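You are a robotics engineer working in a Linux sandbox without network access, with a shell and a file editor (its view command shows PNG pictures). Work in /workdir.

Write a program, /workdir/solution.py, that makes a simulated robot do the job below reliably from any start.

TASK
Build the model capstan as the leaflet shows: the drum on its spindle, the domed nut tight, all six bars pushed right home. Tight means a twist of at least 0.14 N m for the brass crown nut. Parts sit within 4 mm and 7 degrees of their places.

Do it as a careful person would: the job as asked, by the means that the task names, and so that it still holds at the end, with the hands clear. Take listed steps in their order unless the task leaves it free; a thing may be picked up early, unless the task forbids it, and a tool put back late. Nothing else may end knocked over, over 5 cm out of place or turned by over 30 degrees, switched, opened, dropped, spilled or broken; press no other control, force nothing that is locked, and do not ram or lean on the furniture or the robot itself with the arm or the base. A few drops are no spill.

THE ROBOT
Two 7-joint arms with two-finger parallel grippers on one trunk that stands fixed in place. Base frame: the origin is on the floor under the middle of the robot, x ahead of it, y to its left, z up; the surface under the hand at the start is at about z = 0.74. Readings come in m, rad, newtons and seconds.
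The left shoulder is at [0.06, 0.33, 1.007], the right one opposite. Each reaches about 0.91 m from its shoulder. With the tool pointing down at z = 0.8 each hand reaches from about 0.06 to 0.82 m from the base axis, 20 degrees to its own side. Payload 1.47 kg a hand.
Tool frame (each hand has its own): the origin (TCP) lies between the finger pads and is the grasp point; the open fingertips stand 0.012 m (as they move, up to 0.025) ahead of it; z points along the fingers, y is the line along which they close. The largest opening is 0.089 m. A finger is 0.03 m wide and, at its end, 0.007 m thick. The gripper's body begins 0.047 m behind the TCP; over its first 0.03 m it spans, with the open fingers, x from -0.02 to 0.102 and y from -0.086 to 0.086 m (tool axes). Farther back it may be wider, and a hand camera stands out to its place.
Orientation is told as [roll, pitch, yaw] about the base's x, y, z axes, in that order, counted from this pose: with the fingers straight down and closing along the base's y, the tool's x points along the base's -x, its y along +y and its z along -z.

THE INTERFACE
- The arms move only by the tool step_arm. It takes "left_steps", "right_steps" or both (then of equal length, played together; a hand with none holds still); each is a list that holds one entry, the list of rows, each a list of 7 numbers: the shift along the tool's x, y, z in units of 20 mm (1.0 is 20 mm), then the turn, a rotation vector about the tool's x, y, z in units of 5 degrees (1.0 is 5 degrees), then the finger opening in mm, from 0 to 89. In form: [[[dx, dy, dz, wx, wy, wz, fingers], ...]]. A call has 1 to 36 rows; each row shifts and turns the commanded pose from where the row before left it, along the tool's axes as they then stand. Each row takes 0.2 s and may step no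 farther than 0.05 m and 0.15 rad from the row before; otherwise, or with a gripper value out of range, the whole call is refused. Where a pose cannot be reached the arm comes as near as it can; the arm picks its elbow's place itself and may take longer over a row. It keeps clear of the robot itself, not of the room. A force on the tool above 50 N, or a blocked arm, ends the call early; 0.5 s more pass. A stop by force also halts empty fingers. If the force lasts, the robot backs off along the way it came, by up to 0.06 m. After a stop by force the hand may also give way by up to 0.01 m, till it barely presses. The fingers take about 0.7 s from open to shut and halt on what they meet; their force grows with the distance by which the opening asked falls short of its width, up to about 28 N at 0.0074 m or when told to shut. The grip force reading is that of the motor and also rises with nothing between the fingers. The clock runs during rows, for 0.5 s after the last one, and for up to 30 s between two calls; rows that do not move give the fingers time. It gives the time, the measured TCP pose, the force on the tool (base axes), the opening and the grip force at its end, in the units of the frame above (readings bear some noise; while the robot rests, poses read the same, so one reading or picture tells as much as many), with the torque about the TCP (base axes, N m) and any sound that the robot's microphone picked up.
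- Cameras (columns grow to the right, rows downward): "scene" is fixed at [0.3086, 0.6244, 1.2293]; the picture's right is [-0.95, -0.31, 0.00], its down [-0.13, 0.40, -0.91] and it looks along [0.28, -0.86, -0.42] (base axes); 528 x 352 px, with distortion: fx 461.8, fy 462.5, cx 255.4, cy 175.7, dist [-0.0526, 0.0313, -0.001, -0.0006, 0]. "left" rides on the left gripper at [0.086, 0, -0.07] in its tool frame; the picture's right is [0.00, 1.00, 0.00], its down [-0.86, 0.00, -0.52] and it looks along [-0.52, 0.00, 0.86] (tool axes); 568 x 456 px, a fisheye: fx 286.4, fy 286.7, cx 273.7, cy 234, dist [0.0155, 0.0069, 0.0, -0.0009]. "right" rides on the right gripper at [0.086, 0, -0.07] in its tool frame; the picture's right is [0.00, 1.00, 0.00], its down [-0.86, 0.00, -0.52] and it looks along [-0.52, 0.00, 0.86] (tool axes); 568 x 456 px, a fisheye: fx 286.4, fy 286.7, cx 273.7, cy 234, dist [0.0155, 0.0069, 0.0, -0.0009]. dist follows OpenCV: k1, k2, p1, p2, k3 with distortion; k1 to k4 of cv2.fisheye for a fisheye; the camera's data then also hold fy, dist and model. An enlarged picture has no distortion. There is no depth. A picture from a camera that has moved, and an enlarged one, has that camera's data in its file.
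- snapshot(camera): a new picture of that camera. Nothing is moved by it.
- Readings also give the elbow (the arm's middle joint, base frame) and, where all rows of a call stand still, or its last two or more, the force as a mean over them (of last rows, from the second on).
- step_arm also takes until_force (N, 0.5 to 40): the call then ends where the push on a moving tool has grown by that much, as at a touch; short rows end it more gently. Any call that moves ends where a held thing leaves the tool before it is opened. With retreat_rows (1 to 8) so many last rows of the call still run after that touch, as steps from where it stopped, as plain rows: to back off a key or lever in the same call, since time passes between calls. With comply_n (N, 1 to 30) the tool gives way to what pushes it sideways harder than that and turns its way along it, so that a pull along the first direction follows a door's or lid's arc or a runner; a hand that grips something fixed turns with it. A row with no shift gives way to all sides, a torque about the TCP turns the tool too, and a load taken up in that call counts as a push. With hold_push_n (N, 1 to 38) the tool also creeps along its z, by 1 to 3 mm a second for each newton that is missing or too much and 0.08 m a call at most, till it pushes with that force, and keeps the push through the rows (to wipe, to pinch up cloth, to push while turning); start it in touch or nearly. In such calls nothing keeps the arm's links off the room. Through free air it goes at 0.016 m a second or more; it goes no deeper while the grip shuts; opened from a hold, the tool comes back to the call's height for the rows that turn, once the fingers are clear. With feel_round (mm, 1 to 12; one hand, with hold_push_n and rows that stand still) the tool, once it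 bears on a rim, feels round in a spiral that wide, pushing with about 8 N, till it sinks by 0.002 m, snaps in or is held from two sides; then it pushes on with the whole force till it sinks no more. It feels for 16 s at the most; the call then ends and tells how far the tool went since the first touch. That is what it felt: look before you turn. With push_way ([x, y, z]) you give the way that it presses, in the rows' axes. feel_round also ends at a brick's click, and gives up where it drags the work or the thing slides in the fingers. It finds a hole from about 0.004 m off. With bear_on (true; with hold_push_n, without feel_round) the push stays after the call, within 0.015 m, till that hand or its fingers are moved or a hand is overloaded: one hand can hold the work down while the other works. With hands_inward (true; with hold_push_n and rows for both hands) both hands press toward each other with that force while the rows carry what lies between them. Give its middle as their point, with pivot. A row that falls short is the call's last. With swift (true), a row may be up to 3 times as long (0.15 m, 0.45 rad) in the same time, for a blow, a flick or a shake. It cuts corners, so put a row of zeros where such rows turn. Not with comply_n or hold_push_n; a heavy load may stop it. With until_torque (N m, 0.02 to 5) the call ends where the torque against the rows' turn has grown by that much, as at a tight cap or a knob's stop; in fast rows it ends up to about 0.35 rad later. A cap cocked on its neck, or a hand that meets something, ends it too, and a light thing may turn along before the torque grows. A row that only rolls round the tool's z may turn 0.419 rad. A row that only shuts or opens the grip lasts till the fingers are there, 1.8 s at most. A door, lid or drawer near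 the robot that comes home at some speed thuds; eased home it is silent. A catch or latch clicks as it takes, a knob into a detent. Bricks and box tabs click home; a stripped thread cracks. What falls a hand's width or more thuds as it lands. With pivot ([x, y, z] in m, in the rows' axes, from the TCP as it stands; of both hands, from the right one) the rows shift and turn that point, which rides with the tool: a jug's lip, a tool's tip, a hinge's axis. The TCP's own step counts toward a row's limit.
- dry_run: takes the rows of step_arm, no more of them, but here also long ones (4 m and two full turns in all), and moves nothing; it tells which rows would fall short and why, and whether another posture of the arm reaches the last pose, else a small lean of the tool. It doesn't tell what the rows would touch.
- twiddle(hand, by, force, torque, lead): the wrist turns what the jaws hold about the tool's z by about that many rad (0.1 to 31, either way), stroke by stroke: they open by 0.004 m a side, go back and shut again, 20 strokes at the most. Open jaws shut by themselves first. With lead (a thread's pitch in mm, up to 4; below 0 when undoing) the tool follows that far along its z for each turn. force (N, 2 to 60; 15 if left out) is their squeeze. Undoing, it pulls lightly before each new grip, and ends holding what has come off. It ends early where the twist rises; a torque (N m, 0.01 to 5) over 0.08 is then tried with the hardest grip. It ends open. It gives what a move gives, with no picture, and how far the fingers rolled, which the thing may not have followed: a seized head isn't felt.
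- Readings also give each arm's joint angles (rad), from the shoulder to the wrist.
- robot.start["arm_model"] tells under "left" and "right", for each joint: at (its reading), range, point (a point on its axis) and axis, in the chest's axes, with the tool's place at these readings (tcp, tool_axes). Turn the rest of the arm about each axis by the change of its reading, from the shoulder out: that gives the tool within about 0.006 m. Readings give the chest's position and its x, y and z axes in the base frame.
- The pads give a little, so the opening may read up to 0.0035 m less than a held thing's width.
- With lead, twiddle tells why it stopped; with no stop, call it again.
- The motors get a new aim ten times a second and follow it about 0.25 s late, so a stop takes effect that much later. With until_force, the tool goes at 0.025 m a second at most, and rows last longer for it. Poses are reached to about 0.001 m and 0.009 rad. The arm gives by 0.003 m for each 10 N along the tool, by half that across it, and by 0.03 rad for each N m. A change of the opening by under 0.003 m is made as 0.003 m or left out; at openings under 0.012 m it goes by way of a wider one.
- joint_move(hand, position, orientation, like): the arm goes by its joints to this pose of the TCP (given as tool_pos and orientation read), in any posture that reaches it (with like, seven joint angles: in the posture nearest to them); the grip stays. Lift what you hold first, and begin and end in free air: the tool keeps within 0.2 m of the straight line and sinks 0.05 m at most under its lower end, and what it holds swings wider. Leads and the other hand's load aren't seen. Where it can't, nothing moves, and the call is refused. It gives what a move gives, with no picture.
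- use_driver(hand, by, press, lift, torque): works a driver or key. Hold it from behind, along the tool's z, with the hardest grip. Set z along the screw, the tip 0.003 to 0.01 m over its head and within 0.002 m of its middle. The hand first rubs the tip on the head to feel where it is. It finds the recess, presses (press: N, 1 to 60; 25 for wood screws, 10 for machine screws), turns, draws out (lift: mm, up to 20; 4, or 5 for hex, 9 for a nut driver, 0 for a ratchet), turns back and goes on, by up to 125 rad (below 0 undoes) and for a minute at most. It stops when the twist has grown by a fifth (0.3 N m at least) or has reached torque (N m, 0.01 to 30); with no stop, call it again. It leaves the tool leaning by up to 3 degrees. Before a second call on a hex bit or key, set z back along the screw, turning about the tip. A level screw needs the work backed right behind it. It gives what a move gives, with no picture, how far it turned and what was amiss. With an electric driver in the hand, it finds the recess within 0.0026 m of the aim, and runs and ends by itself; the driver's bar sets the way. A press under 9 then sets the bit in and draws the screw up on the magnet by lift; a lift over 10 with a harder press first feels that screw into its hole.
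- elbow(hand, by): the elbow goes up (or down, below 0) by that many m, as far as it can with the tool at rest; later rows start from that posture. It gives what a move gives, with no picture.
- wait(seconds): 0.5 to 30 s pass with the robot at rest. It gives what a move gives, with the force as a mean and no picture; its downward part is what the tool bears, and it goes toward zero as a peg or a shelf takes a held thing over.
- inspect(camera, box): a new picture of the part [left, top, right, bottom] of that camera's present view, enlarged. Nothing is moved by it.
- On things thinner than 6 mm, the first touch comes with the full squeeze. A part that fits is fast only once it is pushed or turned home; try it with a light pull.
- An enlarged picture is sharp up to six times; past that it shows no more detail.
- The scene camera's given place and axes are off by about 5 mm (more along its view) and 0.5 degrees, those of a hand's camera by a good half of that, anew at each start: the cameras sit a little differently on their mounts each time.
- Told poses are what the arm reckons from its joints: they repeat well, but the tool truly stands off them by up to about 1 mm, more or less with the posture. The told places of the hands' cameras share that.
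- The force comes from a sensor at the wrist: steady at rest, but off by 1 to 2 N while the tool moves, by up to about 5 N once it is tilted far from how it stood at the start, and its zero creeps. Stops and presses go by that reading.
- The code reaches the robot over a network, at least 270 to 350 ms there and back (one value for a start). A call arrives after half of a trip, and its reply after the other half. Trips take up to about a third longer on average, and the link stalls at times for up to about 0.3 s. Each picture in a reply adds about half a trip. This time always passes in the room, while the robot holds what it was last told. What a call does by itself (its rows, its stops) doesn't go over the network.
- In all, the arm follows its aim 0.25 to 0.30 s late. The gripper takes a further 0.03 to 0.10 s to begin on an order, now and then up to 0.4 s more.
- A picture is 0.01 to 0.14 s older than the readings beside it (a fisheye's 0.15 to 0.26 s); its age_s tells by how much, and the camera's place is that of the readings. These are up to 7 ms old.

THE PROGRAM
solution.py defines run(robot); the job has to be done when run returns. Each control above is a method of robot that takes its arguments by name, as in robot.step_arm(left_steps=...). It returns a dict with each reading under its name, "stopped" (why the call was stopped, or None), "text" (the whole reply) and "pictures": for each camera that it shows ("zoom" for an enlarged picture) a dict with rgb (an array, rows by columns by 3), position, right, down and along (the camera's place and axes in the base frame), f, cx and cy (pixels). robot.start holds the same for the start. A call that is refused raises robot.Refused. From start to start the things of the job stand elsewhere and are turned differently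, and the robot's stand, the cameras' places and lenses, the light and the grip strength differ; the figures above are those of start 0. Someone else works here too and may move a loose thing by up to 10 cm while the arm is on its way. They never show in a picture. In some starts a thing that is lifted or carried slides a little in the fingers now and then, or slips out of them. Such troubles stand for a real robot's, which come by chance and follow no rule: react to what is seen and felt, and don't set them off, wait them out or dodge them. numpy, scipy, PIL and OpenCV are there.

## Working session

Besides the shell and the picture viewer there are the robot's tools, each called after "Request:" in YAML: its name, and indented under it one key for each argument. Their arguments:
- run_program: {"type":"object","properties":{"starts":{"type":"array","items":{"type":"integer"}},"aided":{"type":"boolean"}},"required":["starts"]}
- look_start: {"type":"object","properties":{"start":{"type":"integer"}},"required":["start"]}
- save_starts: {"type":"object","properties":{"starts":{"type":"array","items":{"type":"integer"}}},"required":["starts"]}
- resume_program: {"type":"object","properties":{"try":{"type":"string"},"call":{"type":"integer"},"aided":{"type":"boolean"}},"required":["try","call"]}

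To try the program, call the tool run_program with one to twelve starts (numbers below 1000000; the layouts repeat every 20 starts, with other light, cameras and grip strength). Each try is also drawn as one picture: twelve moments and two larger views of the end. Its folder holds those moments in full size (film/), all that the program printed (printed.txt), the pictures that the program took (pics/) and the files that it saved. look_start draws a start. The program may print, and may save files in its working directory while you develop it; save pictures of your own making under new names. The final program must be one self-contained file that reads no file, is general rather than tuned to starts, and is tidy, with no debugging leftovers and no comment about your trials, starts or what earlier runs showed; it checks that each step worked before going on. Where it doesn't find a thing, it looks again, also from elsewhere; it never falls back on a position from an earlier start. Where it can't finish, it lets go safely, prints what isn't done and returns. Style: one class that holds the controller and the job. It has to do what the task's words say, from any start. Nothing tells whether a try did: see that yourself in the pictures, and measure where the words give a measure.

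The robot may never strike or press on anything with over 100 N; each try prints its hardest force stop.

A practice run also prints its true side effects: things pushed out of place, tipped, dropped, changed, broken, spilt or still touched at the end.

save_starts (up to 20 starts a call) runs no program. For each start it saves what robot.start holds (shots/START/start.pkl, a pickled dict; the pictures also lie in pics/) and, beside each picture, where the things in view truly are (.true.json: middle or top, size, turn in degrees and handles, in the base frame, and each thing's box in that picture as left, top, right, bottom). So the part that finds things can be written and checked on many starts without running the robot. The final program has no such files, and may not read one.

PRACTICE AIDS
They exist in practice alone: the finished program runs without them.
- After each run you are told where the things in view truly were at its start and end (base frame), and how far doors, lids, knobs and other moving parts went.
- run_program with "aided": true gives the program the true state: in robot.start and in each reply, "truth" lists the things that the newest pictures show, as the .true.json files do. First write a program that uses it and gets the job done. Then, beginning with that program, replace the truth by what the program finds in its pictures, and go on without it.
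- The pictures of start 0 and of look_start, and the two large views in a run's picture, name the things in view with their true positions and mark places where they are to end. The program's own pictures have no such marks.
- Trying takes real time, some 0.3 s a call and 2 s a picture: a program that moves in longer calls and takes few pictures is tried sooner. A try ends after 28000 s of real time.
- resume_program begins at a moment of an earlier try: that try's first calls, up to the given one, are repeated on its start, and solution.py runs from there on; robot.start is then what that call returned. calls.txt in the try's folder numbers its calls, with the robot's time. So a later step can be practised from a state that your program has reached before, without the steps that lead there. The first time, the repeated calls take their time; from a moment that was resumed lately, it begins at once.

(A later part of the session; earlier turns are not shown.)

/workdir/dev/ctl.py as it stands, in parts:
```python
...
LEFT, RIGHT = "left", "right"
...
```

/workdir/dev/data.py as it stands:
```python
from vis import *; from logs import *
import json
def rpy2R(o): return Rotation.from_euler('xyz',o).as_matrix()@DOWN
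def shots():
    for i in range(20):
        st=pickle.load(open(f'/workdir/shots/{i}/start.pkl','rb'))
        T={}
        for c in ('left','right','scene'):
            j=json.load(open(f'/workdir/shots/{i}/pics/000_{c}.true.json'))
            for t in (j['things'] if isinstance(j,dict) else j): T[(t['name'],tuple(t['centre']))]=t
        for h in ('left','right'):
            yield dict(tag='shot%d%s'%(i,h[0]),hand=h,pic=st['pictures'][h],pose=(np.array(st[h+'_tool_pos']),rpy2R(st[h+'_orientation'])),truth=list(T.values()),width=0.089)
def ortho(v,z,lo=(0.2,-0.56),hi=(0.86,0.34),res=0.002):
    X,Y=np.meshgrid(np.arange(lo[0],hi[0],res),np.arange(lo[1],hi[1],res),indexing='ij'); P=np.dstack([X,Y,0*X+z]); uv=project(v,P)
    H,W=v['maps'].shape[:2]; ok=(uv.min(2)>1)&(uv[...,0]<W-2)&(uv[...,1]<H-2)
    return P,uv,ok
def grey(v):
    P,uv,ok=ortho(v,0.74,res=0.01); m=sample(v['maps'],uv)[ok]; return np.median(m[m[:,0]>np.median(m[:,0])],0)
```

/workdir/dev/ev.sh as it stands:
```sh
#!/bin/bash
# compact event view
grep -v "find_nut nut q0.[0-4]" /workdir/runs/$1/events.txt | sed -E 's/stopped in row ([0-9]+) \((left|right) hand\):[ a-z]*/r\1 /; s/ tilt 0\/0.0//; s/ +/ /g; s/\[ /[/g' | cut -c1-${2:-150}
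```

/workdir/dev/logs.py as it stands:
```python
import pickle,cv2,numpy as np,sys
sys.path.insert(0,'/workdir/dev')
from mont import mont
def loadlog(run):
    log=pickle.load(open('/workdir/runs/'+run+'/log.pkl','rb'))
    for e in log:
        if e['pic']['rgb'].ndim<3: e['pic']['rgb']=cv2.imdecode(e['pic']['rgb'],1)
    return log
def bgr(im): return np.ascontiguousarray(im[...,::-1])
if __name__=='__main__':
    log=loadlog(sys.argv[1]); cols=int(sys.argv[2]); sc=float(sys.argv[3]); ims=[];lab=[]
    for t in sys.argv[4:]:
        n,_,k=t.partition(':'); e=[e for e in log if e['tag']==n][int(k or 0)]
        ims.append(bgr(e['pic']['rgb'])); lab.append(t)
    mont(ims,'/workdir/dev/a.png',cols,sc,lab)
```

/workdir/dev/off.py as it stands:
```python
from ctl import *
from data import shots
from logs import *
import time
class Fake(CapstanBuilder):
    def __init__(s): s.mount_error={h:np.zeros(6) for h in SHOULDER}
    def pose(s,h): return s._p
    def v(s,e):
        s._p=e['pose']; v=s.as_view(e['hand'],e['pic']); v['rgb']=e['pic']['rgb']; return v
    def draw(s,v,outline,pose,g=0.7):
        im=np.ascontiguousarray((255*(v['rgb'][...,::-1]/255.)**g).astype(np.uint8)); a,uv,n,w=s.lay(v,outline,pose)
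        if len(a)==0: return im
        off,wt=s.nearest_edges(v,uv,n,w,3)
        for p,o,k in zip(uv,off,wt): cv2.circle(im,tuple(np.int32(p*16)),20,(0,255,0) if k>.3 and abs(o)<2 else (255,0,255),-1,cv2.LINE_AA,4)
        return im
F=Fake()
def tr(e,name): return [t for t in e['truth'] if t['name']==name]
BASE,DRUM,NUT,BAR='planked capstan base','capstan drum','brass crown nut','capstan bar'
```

Request:
run_program:
  starts: [14,15,16,17,18,19]
  aided: true

```text
start 14: the program ran to its end; ended at 816 s after 315 calls; force stops 0; side effects: none; picture: runs/033_start14/film.png
truly, at the start (base frame, m): planked capstan base middle [0.538, -0.111, 0.798], turned -91.0 degrees; capstan drum middle [0.574, 0.03, 0.778], turned 90.0 degrees; capstan bar middle [0.395, -0.297, 0.757], turned -97.0 degrees; capstan bar middle [0.437, -0.304, 0.757], turned -102.0 degrees; capstan bar middle [0.478, -0.311, 0.757], turned -98.0 degrees; capstan bar middle [0.52, -0.318, 0.757], turned -96.0 degrees; capstan bar middle [0.561, -0.325, 0.757], turned -101.0 degrees; capstan bar middle [0.603, -0.331, 0.757], turned -99.0 degrees; brass crown nut middle [0.389, -0.093, 0.748], turned -134.0 degrees; bar rest middle [0.499, -0.314, 0.746], turned -99.0 degrees; capstan leaflet middle [0.745, 0.064, 0.873], turned -90.0 degrees; orange funnel middle [0.458, 0.26, 0.761], turned -90.0 degrees; brass thumb nut middle [0.523, 0.26, 0.748], turned 90.0 degrees; brass thumb nut middle [0.585, 0.26, 0.748], turned 90.0 degrees; ballast bar middle [0.453, 0.335, 0.748], turned -93.0 degrees; ballast bar middle [0.503, 0.335, 0.748], turned -87.0 degrees
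truly, at the end (base frame, m): planked capstan base middle [0.537, -0.11, 0.798], turned -90.0 degrees; capstan drum middle [0.537, -0.109, 0.807], turned -135.0 degrees; capstan bar middle [0.518, -0.046, 0.83], turned 108.0 degrees; capstan bar middle [0.583, -0.061, 0.83], turned 48.0 degrees; capstan bar middle [0.482, -0.267, 0.755], turned -54.0 degrees; capstan bar middle [0.521, -0.317, 0.757], turned -98.0 degrees; capstan bar middle [0.49, -0.156, 0.83], turned -135.0 degrees; capstan bar middle [0.473, -0.094, 0.83], turned 168.0 degrees; brass crown nut middle [0.537, -0.11, 0.854], turned 147.0 degrees; bar rest middle [0.498, -0.314, 0.746], turned -99.0 degrees; ballast bar middle [0.453, 0.335, 0.748], turned -93.0 degrees; orange funnel middle [0.458, 0.26, 0.761], turned -90.0 degrees; ballast bar middle [0.503, 0.335, 0.748], turned -87.0 degrees; brass thumb nut middle [0.523, 0.26, 0.748], turned 90.0 degrees; blue rudder servo middle [0.558, 0.335, 0.754], turned -80.0 degrees; open tugboat hull middle [0.518, 0.561, 0.788], turned -90.0 degrees
DROP capstan bar from [ 0.436 -0.284  0.88 ] (0.200 off axis) -> None
six bars home: dropped on purpose
DROP capstan bar from [ 0.473 -0.167  0.885] (0.085 off axis) -> ([0.487, -0.265, 0.755], 'tilt', 12, 'moved 0.099 axis 0.162')
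six bars home: dropped on purpose
DROP capstan bar from [ 0.434 -0.299  0.881] (0.214 off axis) -> ([0.487, -0.265, 0.755], 'tilt', 12, 'moved 0.063 axis 0.162')
six bars home: dropped on purpose
six bars home: the fingers met something on their way in
six bars home: the part is no longer where it was seen
six bars home: the part is no longer where it was seen
six bars home: the fingers met something on their way in
dev limit

start 15: the program ran to its end; ended at 1017 s after 413 calls; force stops 0; side effects: none; picture: runs/033_start15/film.png
truly, at the start (base frame, m): planked capstan base middle [0.535, -0.033, 0.798], turned 124.0 degrees; capstan drum middle [0.485, 0.159, 0.778], turned -85.0 degrees; capstan bar middle [0.451, -0.276, 0.757], turned -76.0 degrees; capstan bar middle [0.492, -0.267, 0.757], turned -81.0 degrees; capstan bar middle [0.533, -0.258, 0.757], turned -77.0 degrees; capstan bar middle [0.574, -0.249, 0.757], turned -75.0 degrees; capstan bar middle [0.615, -0.24, 0.757], turned -80.0 degrees; capstan bar middle [0.656, -0.232, 0.757], turned -78.0 degrees; brass crown nut middle [0.349, -0.048, 0.748], turned -160.0 degrees; bar rest middle [0.554, -0.254, 0.746], turned -78.0 degrees; safety goggles middle [0.15, -0.65, 0.987], turned -180.0 degrees; orange funnel middle [0.508, 0.31, 0.761], turned -90.0 degrees
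truly, at the end (base frame, m): planked capstan base middle [0.53, -0.03, 0.798], turned 124.0 degrees; capstan drum middle [0.53, -0.03, 0.807], turned -56.0 degrees; capstan bar middle [0.567, -0.085, 0.83], turned -56.0 degrees; capstan bar middle [0.501, -0.089, 0.83], turned -117.0 degrees; capstan bar middle [0.597, -0.024, 0.83], turned 5.0 degrees; capstan bar middle [0.464, -0.035, 0.83], turned -176.0 degrees; capstan bar middle [0.558, 0.031, 0.83], turned 66.0 degrees; capstan bar middle [0.491, 0.024, 0.83], turned 127.0 degrees; brass crown nut middle [0.53, -0.03, 0.854], turned 145.0 degrees; bar rest middle [0.554, -0.254, 0.746], turned -78.0 degrees; towing winch middle [0.441, 0.385, 0.753], turned -96.0 degrees; orange funnel middle [0.508, 0.31, 0.761], turned -90.0 degrees; ballast bar middle [0.553, 0.385, 0.748], turned -87.0 degrees; brass thumb nut middle [0.573, 0.31, 0.748], turned 90.0 degrees; green tugboat deck middle [0.411, 0.612, 0.754], turned -90.0 degrees; blue rudder servo middle [0.608, 0.385, 0.754], turned -80.0 degrees
drum on the spindle: the drum is not where it was seen
DROP capstan bar from [ 0.472 -0.11   0.885] (0.097 off axis) -> ([0.459, -0.213, 0.753], 'tilt', 170, 'moved 0.104 axis 0.194')
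six bars home: dropped on purpose
DROP capstan bar from [ 0.457 -0.098  0.885] (0.098 off axis) -> ([0.389, -0.158, 0.745], 'tilt', 90, 'moved 0.090 axis 0.188')
six bars home: dropped on purpose
DROP capstan bar from [ 0.442 -0.118  0.879] (0.122 off axis) -> ([0.347, -0.121, 0.745], 'tilt', 90, 'moved 0.095 axis 0.202')
six bars home: dropped on purpose
the capstan is built

start 16: the program ran to its end; ended at 975 s after 388 calls; force stops 0; side effects: none; picture: runs/033_start16/film.png
truly, at the start (base frame, m): planked capstan base middle [0.636, -0.114, 0.798], turned -12.0 degrees; capstan drum middle [0.563, 0.105, 0.778], turned -126.0 degrees; capstan bar middle [0.354, -0.315, 0.757], turned -88.0 degrees; capstan bar middle [0.396, -0.315, 0.757], turned -93.0 degrees; capstan bar middle [0.438, -0.315, 0.757], turned -89.0 degrees; capstan bar middle [0.48, -0.315, 0.757], turned -87.0 degrees; capstan bar middle [0.522, -0.315, 0.757], turned -92.0 degrees; capstan bar middle [0.564, -0.314, 0.757], turned -90.0 degrees; brass crown nut middle [0.414, 0.048, 0.748], turned -123.0 degrees; bar rest middle [0.459, -0.315, 0.746], turned -90.0 degrees; safety goggles middle [0.15, -0.75, 0.987], turned -180.0 degrees; orange funnel middle [0.508, 0.21, 0.761], turned -90.0 degrees; brass thumb nut middle [0.573, 0.21, 0.748], turned 90.0 degrees; brass thumb nut middle [0.635, 0.21, 0.748], turned 90.0 degrees; towing winch middle [0.441, 0.285, 0.753], turned -96.0 degrees; ballast bar middle [0.503, 0.285, 0.748], turned -93.0 degrees
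truly, at the end (base frame, m): planked capstan base middle [0.635, -0.115, 0.798], turned -12.0 degrees; capstan drum middle [0.635, -0.115, 0.807], turned -129.0 degrees; capstan bar middle [0.611, -0.053, 0.83], turned 112.0 degrees; capstan bar middle [0.677, -0.063, 0.83], turned 51.0 degrees; capstan bar middle [0.701, -0.125, 0.83], turned -8.0 degrees; capstan bar middle [0.57, -0.103, 0.83], turned 169.0 degrees; capstan bar middle [0.66, -0.177, 0.83], turned -68.0 degrees; capstan bar middle [0.593, -0.166, 0.83], turned -129.0 degrees; brass crown nut middle [0.635, -0.115, 0.854], turned -149.0 degrees; bar rest middle [0.459, -0.315, 0.746], turned -90.0 degrees; towing winch middle [0.441, 0.285, 0.753], turned -96.0 degrees; green tugboat deck middle [0.411, 0.512, 0.754], turned -90.0 degrees; ballast bar middle [0.503, 0.285, 0.748], turned -93.0 degrees; orange funnel middle [0.508, 0.21, 0.761], turned -90.0 degrees; ballast bar middle [0.553, 0.285, 0.748], turned -87.0 degrees; open tugboat hull middle [0.568, 0.512, 0.788], turned -90.0 degrees
drum on the spindle: the part is no longer where it was seen
DROP capstan bar from [ 0.368 -0.163  0.885] (0.272 off axis) -> ([0.355, -0.194, 0.745], 'tilt', 0, 'moved 0.034 axis 0.291')
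six bars home: dropped on purpose
DROP capstan bar from [ 0.538 -0.163  0.882] (0.109 off axis) -> ([0.427, -0.164, 0.745], 'tilt', 0, 'moved 0.111 axis 0.214')
six bars home: dropped on purpose
DROP capstan bar from [ 0.426 -0.164  0.88 ] (0.215 off axis) -> ([0.425, -0.164, 0.745], 'tilt', 0, 'moved 0.001 axis 0.216')
six bars home: dropped on purpose
the capstan is built

start 17: the program ran to its end; ended at 596 s after 212 calls; force stops 0; side effects: none; picture: runs/033_start17/film.png
truly, at the start (base frame, m): planked capstan base middle [0.66, -0.107, 0.798], turned -87.0 degrees; capstan drum middle [0.509, 0.051, 0.778], turned -103.0 degrees; capstan bar middle [0.51, -0.407, 0.757], turned -64.0 degrees; capstan bar middle [0.549, -0.39, 0.757], turned -69.0 degrees; capstan bar middle [0.587, -0.373, 0.757], turned -65.0 degrees; capstan bar middle [0.626, -0.356, 0.757], turned -63.0 degrees; capstan bar middle [0.664, -0.339, 0.757], turned -68.0 degrees; capstan bar middle [0.703, -0.322, 0.757], turned -66.0 degrees; brass crown nut middle [0.44, -0.096, 0.748], turned 112.0 degrees; safety goggles middle [0.25, -0.75, 0.987], turned 180.0 degrees; bar rest middle [0.607, -0.365, 0.746], turned -66.0 degrees
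truly, at the end (base frame, m): planked capstan base middle [0.66, -0.107, 0.798], turned -87.0 degrees; capstan drum middle [0.66, -0.107, 0.807], turned -83.0 degrees; capstan bar middle [0.51, -0.407, 0.757], turned -64.0 degrees; capstan bar middle [0.55, -0.185, 0.745], turned -72.0 degrees; capstan bar middle [0.587, -0.373, 0.757], turned -65.0 degrees; capstan bar middle [0.626, -0.356, 0.757], turned -63.0 degrees; capstan bar middle [0.664, -0.339, 0.757], turned -68.0 degrees; capstan bar middle [0.703, -0.322, 0.757], turned -66.0 degrees; brass crown nut middle [0.66, -0.107, 0.854], turned 101.0 degrees; bar rest middle [0.607, -0.365, 0.746], turned -66.0 degrees; green tugboat deck middle [0.511, 0.512, 0.754], turned -90.0 degrees; capstan leaflet middle [0.928, -0.12, 0.873], turned -92.0 degrees; orange funnel middle [0.608, 0.21, 0.761], turned -90.0 degrees; open tugboat hull middle [0.668, 0.511, 0.788], turned -90.0 degrees; brass thumb nut middle [0.673, 0.21, 0.748], turned 90.0 degrees; blue rudder servo middle [0.708, 0.285, 0.754], turned -80.0 degrees
drum on the spindle: the part is no longer where it was seen
DROP capstan bar from [ 0.55  -0.153  0.884] (0.120 off axis) -> ([0.508, -0.215, 0.745], 'tilt', 90, 'moved 0.074 axis 0.187')
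six bars home: dropped on purpose
DROP capstan bar from [ 0.584 -0.162  0.88 ] (0.095 off axis) -> ([0.513, -0.214, 0.745], 'tilt', 90, 'moved 0.088 axis 0.183')
six bars home: dropped on purpose
DROP capstan bar from [ 0.593 -0.155  0.878] (0.083 off axis) -> ([0.55, -0.185, 0.745], 'tilt', 90, 'moved 0.053 axis 0.136')
six bars home: dropped on purpose
six bars home: the fingers met something on their way in
six bars home: the fingers met something on their way in
six bars home: the fingers met something on their way in
dev limit

start 18: the program ran to its end; ended at 699 s after 276 calls; force stops 0; side effects: none; picture: runs/033_start18/film.png
truly, at the start (base frame, m): planked capstan base middle [0.55, -0.005, 0.798], turned 132.0 degrees; capstan drum middle [0.497, 0.207, 0.778], turned -108.0 degrees; capstan bar middle [0.45, -0.228, 0.757], turned -108.0 degrees; capstan bar middle [0.489, -0.242, 0.757], turned -113.0 degrees; capstan bar middle [0.529, -0.257, 0.757], turned -109.0 degrees; capstan bar middle [0.568, -0.271, 0.757], turned -107.0 degrees; capstan bar middle [0.608, -0.285, 0.757], turned -112.0 degrees; capstan bar middle [0.647, -0.3, 0.757], turned -110.0 degrees; brass crown nut middle [0.381, 0.064, 0.748], turned 153.0 degrees; bar rest middle [0.548, -0.264, 0.746], turned -110.0 degrees; orange funnel middle [0.458, 0.31, 0.761], turned -90.0 degrees; brass thumb nut middle [0.523, 0.31, 0.748], turned 90.0 degrees; safety goggles middle [0.1, -0.65, 0.987], turned -180.0 degrees; towing winch middle [0.391, 0.385, 0.753], turned -96.0 degrees; brass thumb nut middle [0.585, 0.31, 0.748], turned 90.0 degrees; ballast bar middle [0.453, 0.385, 0.748], turned -93.0 degrees
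truly, at the end (base frame, m): planked capstan base middle [0.549, -0.005, 0.798], turned 131.0 degrees; capstan drum middle [0.549, -0.005, 0.807], turned 116.0 degrees; capstan bar middle [0.51, -0.059, 0.83], turned -126.0 degrees; capstan bar middle [0.482, 0.0, 0.83], turned 175.0 degrees; capstan bar middle [0.53, -0.257, 0.757], turned -119.0 degrees; capstan bar middle [0.567, -0.271, 0.757], turned -107.0 degrees; capstan bar middle [0.527, -0.29, 0.757], turned 60.0 degrees; capstan bar middle [0.495, -0.152, 0.745], turned -75.0 degrees; brass crown nut middle [0.549, -0.005, 0.854], turned 137.0 degrees; bar rest middle [0.547, -0.264, 0.746], turned -110.0 degrees; orange funnel middle [0.458, 0.31, 0.761], turned -90.0 degrees; brass thumb nut middle [0.523, 0.31, 0.748], turned 90.0 degrees; blue rudder servo middle [0.558, 0.385, 0.754], turned -80.0 degrees; brass thumb nut middle [0.585, 0.31, 0.748], turned 90.0 degrees; open tugboat hull middle [0.518, 0.612, 0.788], turned -90.0 degrees; capstan leaflet middle [0.806, 0.08, 0.873], turned -89.0 degrees
DROP capstan bar from [ 0.493 -0.272  0.885] (0.273 off axis) -> ([0.523, -0.286, 0.767], 'tilt', 180, 'moved 0.033 axis 0.283')
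six bars home: dropped on purpose
DROP capstan bar from [ 0.532 -0.299  0.883] (0.295 off axis) -> ([0.523, -0.286, 0.767], 'tilt', 180, 'moved 0.016 axis 0.283')
six bars home: dropped on purpose
DROP capstan bar from [ 0.494 -0.071  0.885] (0.085 off axis) -> ([0.523, -0.286, 0.767], 'tilt', 180, 'moved 0.217 axis 0.283')
six bars home: dropped on purpose
six bars home: the fingers met something on their way in
six bars home: the fingers met something on their way in
six bars home: the fingers met something on their way in
six bars home: the fingers met something on their way in
dev limit

start 19: the program ran to its end; ended at 916 s after 354 calls; force stops 0; side effects: none; picture: runs/033_start19/film.png
truly, at the start (base frame, m): planked capstan base middle [0.74, -0.016, 0.798], turned 106.0 degrees; capstan drum middle [0.573, 0.15, 0.778], turned -87.0 degrees; capstan bar middle [0.574, -0.287, 0.757], turned -69.0 degrees; capstan bar middle [0.614, -0.273, 0.757], turned -74.0 degrees; capstan bar middle [0.654, -0.259, 0.757], turned -70.0 degrees; capstan bar middle [0.693, -0.245, 0.757], turned -68.0 degrees; capstan bar middle [0.733, -0.232, 0.757], turned -73.0 degrees; capstan bar middle [0.772, -0.218, 0.757], turned -71.0 degrees; brass crown nut middle [0.449, 0.03, 0.748], turned -154.0 degrees; safety goggles middle [0.25, -0.65, 0.987], turned -180.0 degrees
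truly, at the end (base frame, m): planked capstan base middle [0.699, -0.038, 0.798], turned 104.0 degrees; capstan drum middle [0.699, -0.038, 0.807], turned 44.0 degrees; capstan bar middle [0.682, 0.026, 0.83], turned 104.0 degrees; capstan bar middle [0.635, -0.02, 0.83], turned 163.0 degrees; capstan bar middle [0.654, -0.259, 0.757], turned -70.0 degrees; capstan bar middle [0.651, -0.085, 0.83], turned -135.0 degrees; capstan bar middle [0.694, -0.233, 0.757], turned -76.0 degrees; capstan bar middle [0.745, 0.009, 0.83], turned 46.0 degrees; brass crown nut middle [0.699, -0.038, 0.854], turned -172.0 degrees; bar rest middle [0.673, -0.252, 0.746], turned -71.0 degrees; towing winch middle [0.541, 0.385, 0.753], turned -96.0 degrees; capstan leaflet middle [0.986, -0.033, 0.873], turned -90.0 degrees; orange funnel middle [0.608, 0.31, 0.761], turned -90.0 degrees; ballast bar middle [0.603, 0.385, 0.748], turned -93.0 degrees; green tugboat deck middle [0.511, 0.612, 0.754], turned -90.0 degrees; ballast bar middle [0.653, 0.385, 0.748], turned -87.0 degrees
DROP capstan bar from [ 0.637 -0.226  0.884] (0.198 off axis) -> None
six bars home: dropped on purpose
six bars home: the fingers met something on their way in
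six bars home: the fingers met something on their way in
six bars home: the fingers met something on their way in
six bars home: the fingers met something on their way in
six bars home: the fingers met something on their way in
six bars home: the fingers met something on their way in
dev limit
```

```bash
cd /workdir/dev; for r in 14 17 18 19; do echo == $r; ./ev.sh 033_start$r 200 | grep -A30 "DROP" | tail -9 | grep -v "sight_base\|BARS"; done; python - <<'E'
from off import *
ims=[]
for r in (14,17,18,19):
    L=loadlog('033_start%d'%r); c=[i for i,e in enumerate(L) if e['tag']=='close_up'][-1]
    for e in (L[c-1],L[c]):
        F.mount_error[RIGHT]=e['error']; v=F.v(e)
        im=F.draw(v,F.bar_outline,max(e['fits'],key=lambda f:f[3])[2]) if e is L[c] else bgr(e['pic']['rgb'])
        ims.append(cv2.resize(im,(500 if e is L[c] else 560,500 if e is L[c] else 500)))
cv2.imwrite('a.png',np.vstack([np.hstack(ims[:4]),np.hstack(ims[4:])]))
E
```

```text
== 14
 586.6 pushed 0.6
 602.8 UNWOUND right [1.243, 0.262, -0.644, 1.81, -0.148, 1.157, 1.735]
 606.9 #60 survey_bars bar_end q0.80 [0.4891 -0.1576 0.8298] err [-0.4 1.9 0.1] tilt 3/3.0 
 619.6 #63 close_up bar q0.90 [0.6022 -0.3317 0.7576] err [0.9 0.7 -0.6] tilt 0/0.2 
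 635.2 socket q0.60 err -0.1
 639.5 #65 sight_held bar q0.79 [0.57 -0.2279 0.8334] err [0.8 0.3 -0.4] tilt 0/0.4 
== 17
 560.8 #61 close_up bar q0.97 [0.5515 -0.1848 0.7456] err [0.3 -1.5 -0.6] tilt 90/0.3 
 569.4 > follow r8 [0.5508, -0.1844, 0.7746] [0.0, 0.3, 0.5]
 569.4 PROBLEM the fingers met something on their way in ['mount_bars', 'fetch_bar', 'pick', 'grip', 'straddle'] [0.5508, -0.1844, 0.7746] [0.0, 0.0, 1.901] [0.449, 0.438, -0.164, 2.073, 0.117, 0.637,
 583.8 #65 close_up bar q0.97 [0.5514 -0.1846 0.7457] err [0. -1.5 -0.7] tilt 90/0.3 
 592.4 > follow r8 [0.5517, -0.1839, 0.7748] [0.4, 0.8, 0.0]
 592.4 PROBLEM the fingers met something on their way in ['mount_bars', 'fetch_bar', 'pick', 'grip', 'straddle'] [0.5517, -0.1839, 0.7748] [0.002, -0.004, 1.903] [0.452, 0.44, -0.169, 2.068, 0.126, 0.
== 18
 657.3 #76 close_up bar q0.92 [0.5667 -0.2702 0.7576] err [-0.6 0.5 -0.6] tilt 0/0.2 
 665.4 > follow r8 [0.5675, -0.27, 0.7839] [0.5, 0.3, -0.5]
 665.4 PROBLEM the fingers met something on their way in ['mount_bars', 'fetch_bar', 'pick', 'grip', 'straddle'] [0.5675, -0.27, 0.7839] [0.0, -0.005, 1.271] [0.262, 0.414, -0.15, 2.077, 0.106, 0.654,
 674.5 #78 survey_bars bar_end q0.83 [0.4818 0.0009 0.8298] err [-0.9 -0.4 -0.1] tilt 3/3.0 
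 687.4 #81 close_up bar q0.89 [0.5663 -0.2702 0.7577] err [-0.5 0.9 -0.7] tilt 0/0.2 
 695.6 > follow r8 [0.5664, -0.2703, 0.7813] [0.5, 0.3, -0.6]
 695.6 PROBLEM the fingers met something on their way in ['mount_bars', 'fetch_bar', 'pick', 'grip', 'straddle'] [0.5664, -0.2703, 0.7813] [-0.005, 0.003, 1.264] [0.272, 0.415, -0.157, 2.084, 0.098, 0
== 19
 823.0 > follow r8 [0.6944, -0.2329, 0.777] [-0.7, -0.6, 0.9]
 823.0 PROBLEM the fingers met something on their way in ['mount_bars', 'fetch_bar', 'pick', 'grip', 'straddle'] [0.6944, -0.2329, 0.777] [0.004, -0.005, 1.813] [0.141, 0.808, 0.014, 1.419, -0.007, 0.
 830.6 #88 survey_bars bar_end q0.90 [0.6516 -0.0851 0.8297] err [0.3 -0.5 0.4] tilt 3/3.0 
 830.6 #88 survey_bars bar_end q0.87 [0.6357 -0.0192 0.8298] err [-0.4 -1. 0.1] tilt 3/3.0 
 844.2 #91 close_up bar q0.85 [0.6946 -0.2328 0.7579] err [-0. -0.6 -0.9] tilt 0/0.3 
 852.9 > follow r8 [0.6946, -0.2322, 0.7774] [-0.4, -0.9, 0.7]
 852.9 PROBLEM the fingers met something on their way in ['mount_bars', 'fetch_bar', 'pick', 'grip', 'straddle'] [0.6946, -0.2322, 0.7774] [0.005, 0.004, 1.821] [0.255, 0.813, -0.136, 1.415, 0.119, 0.
```

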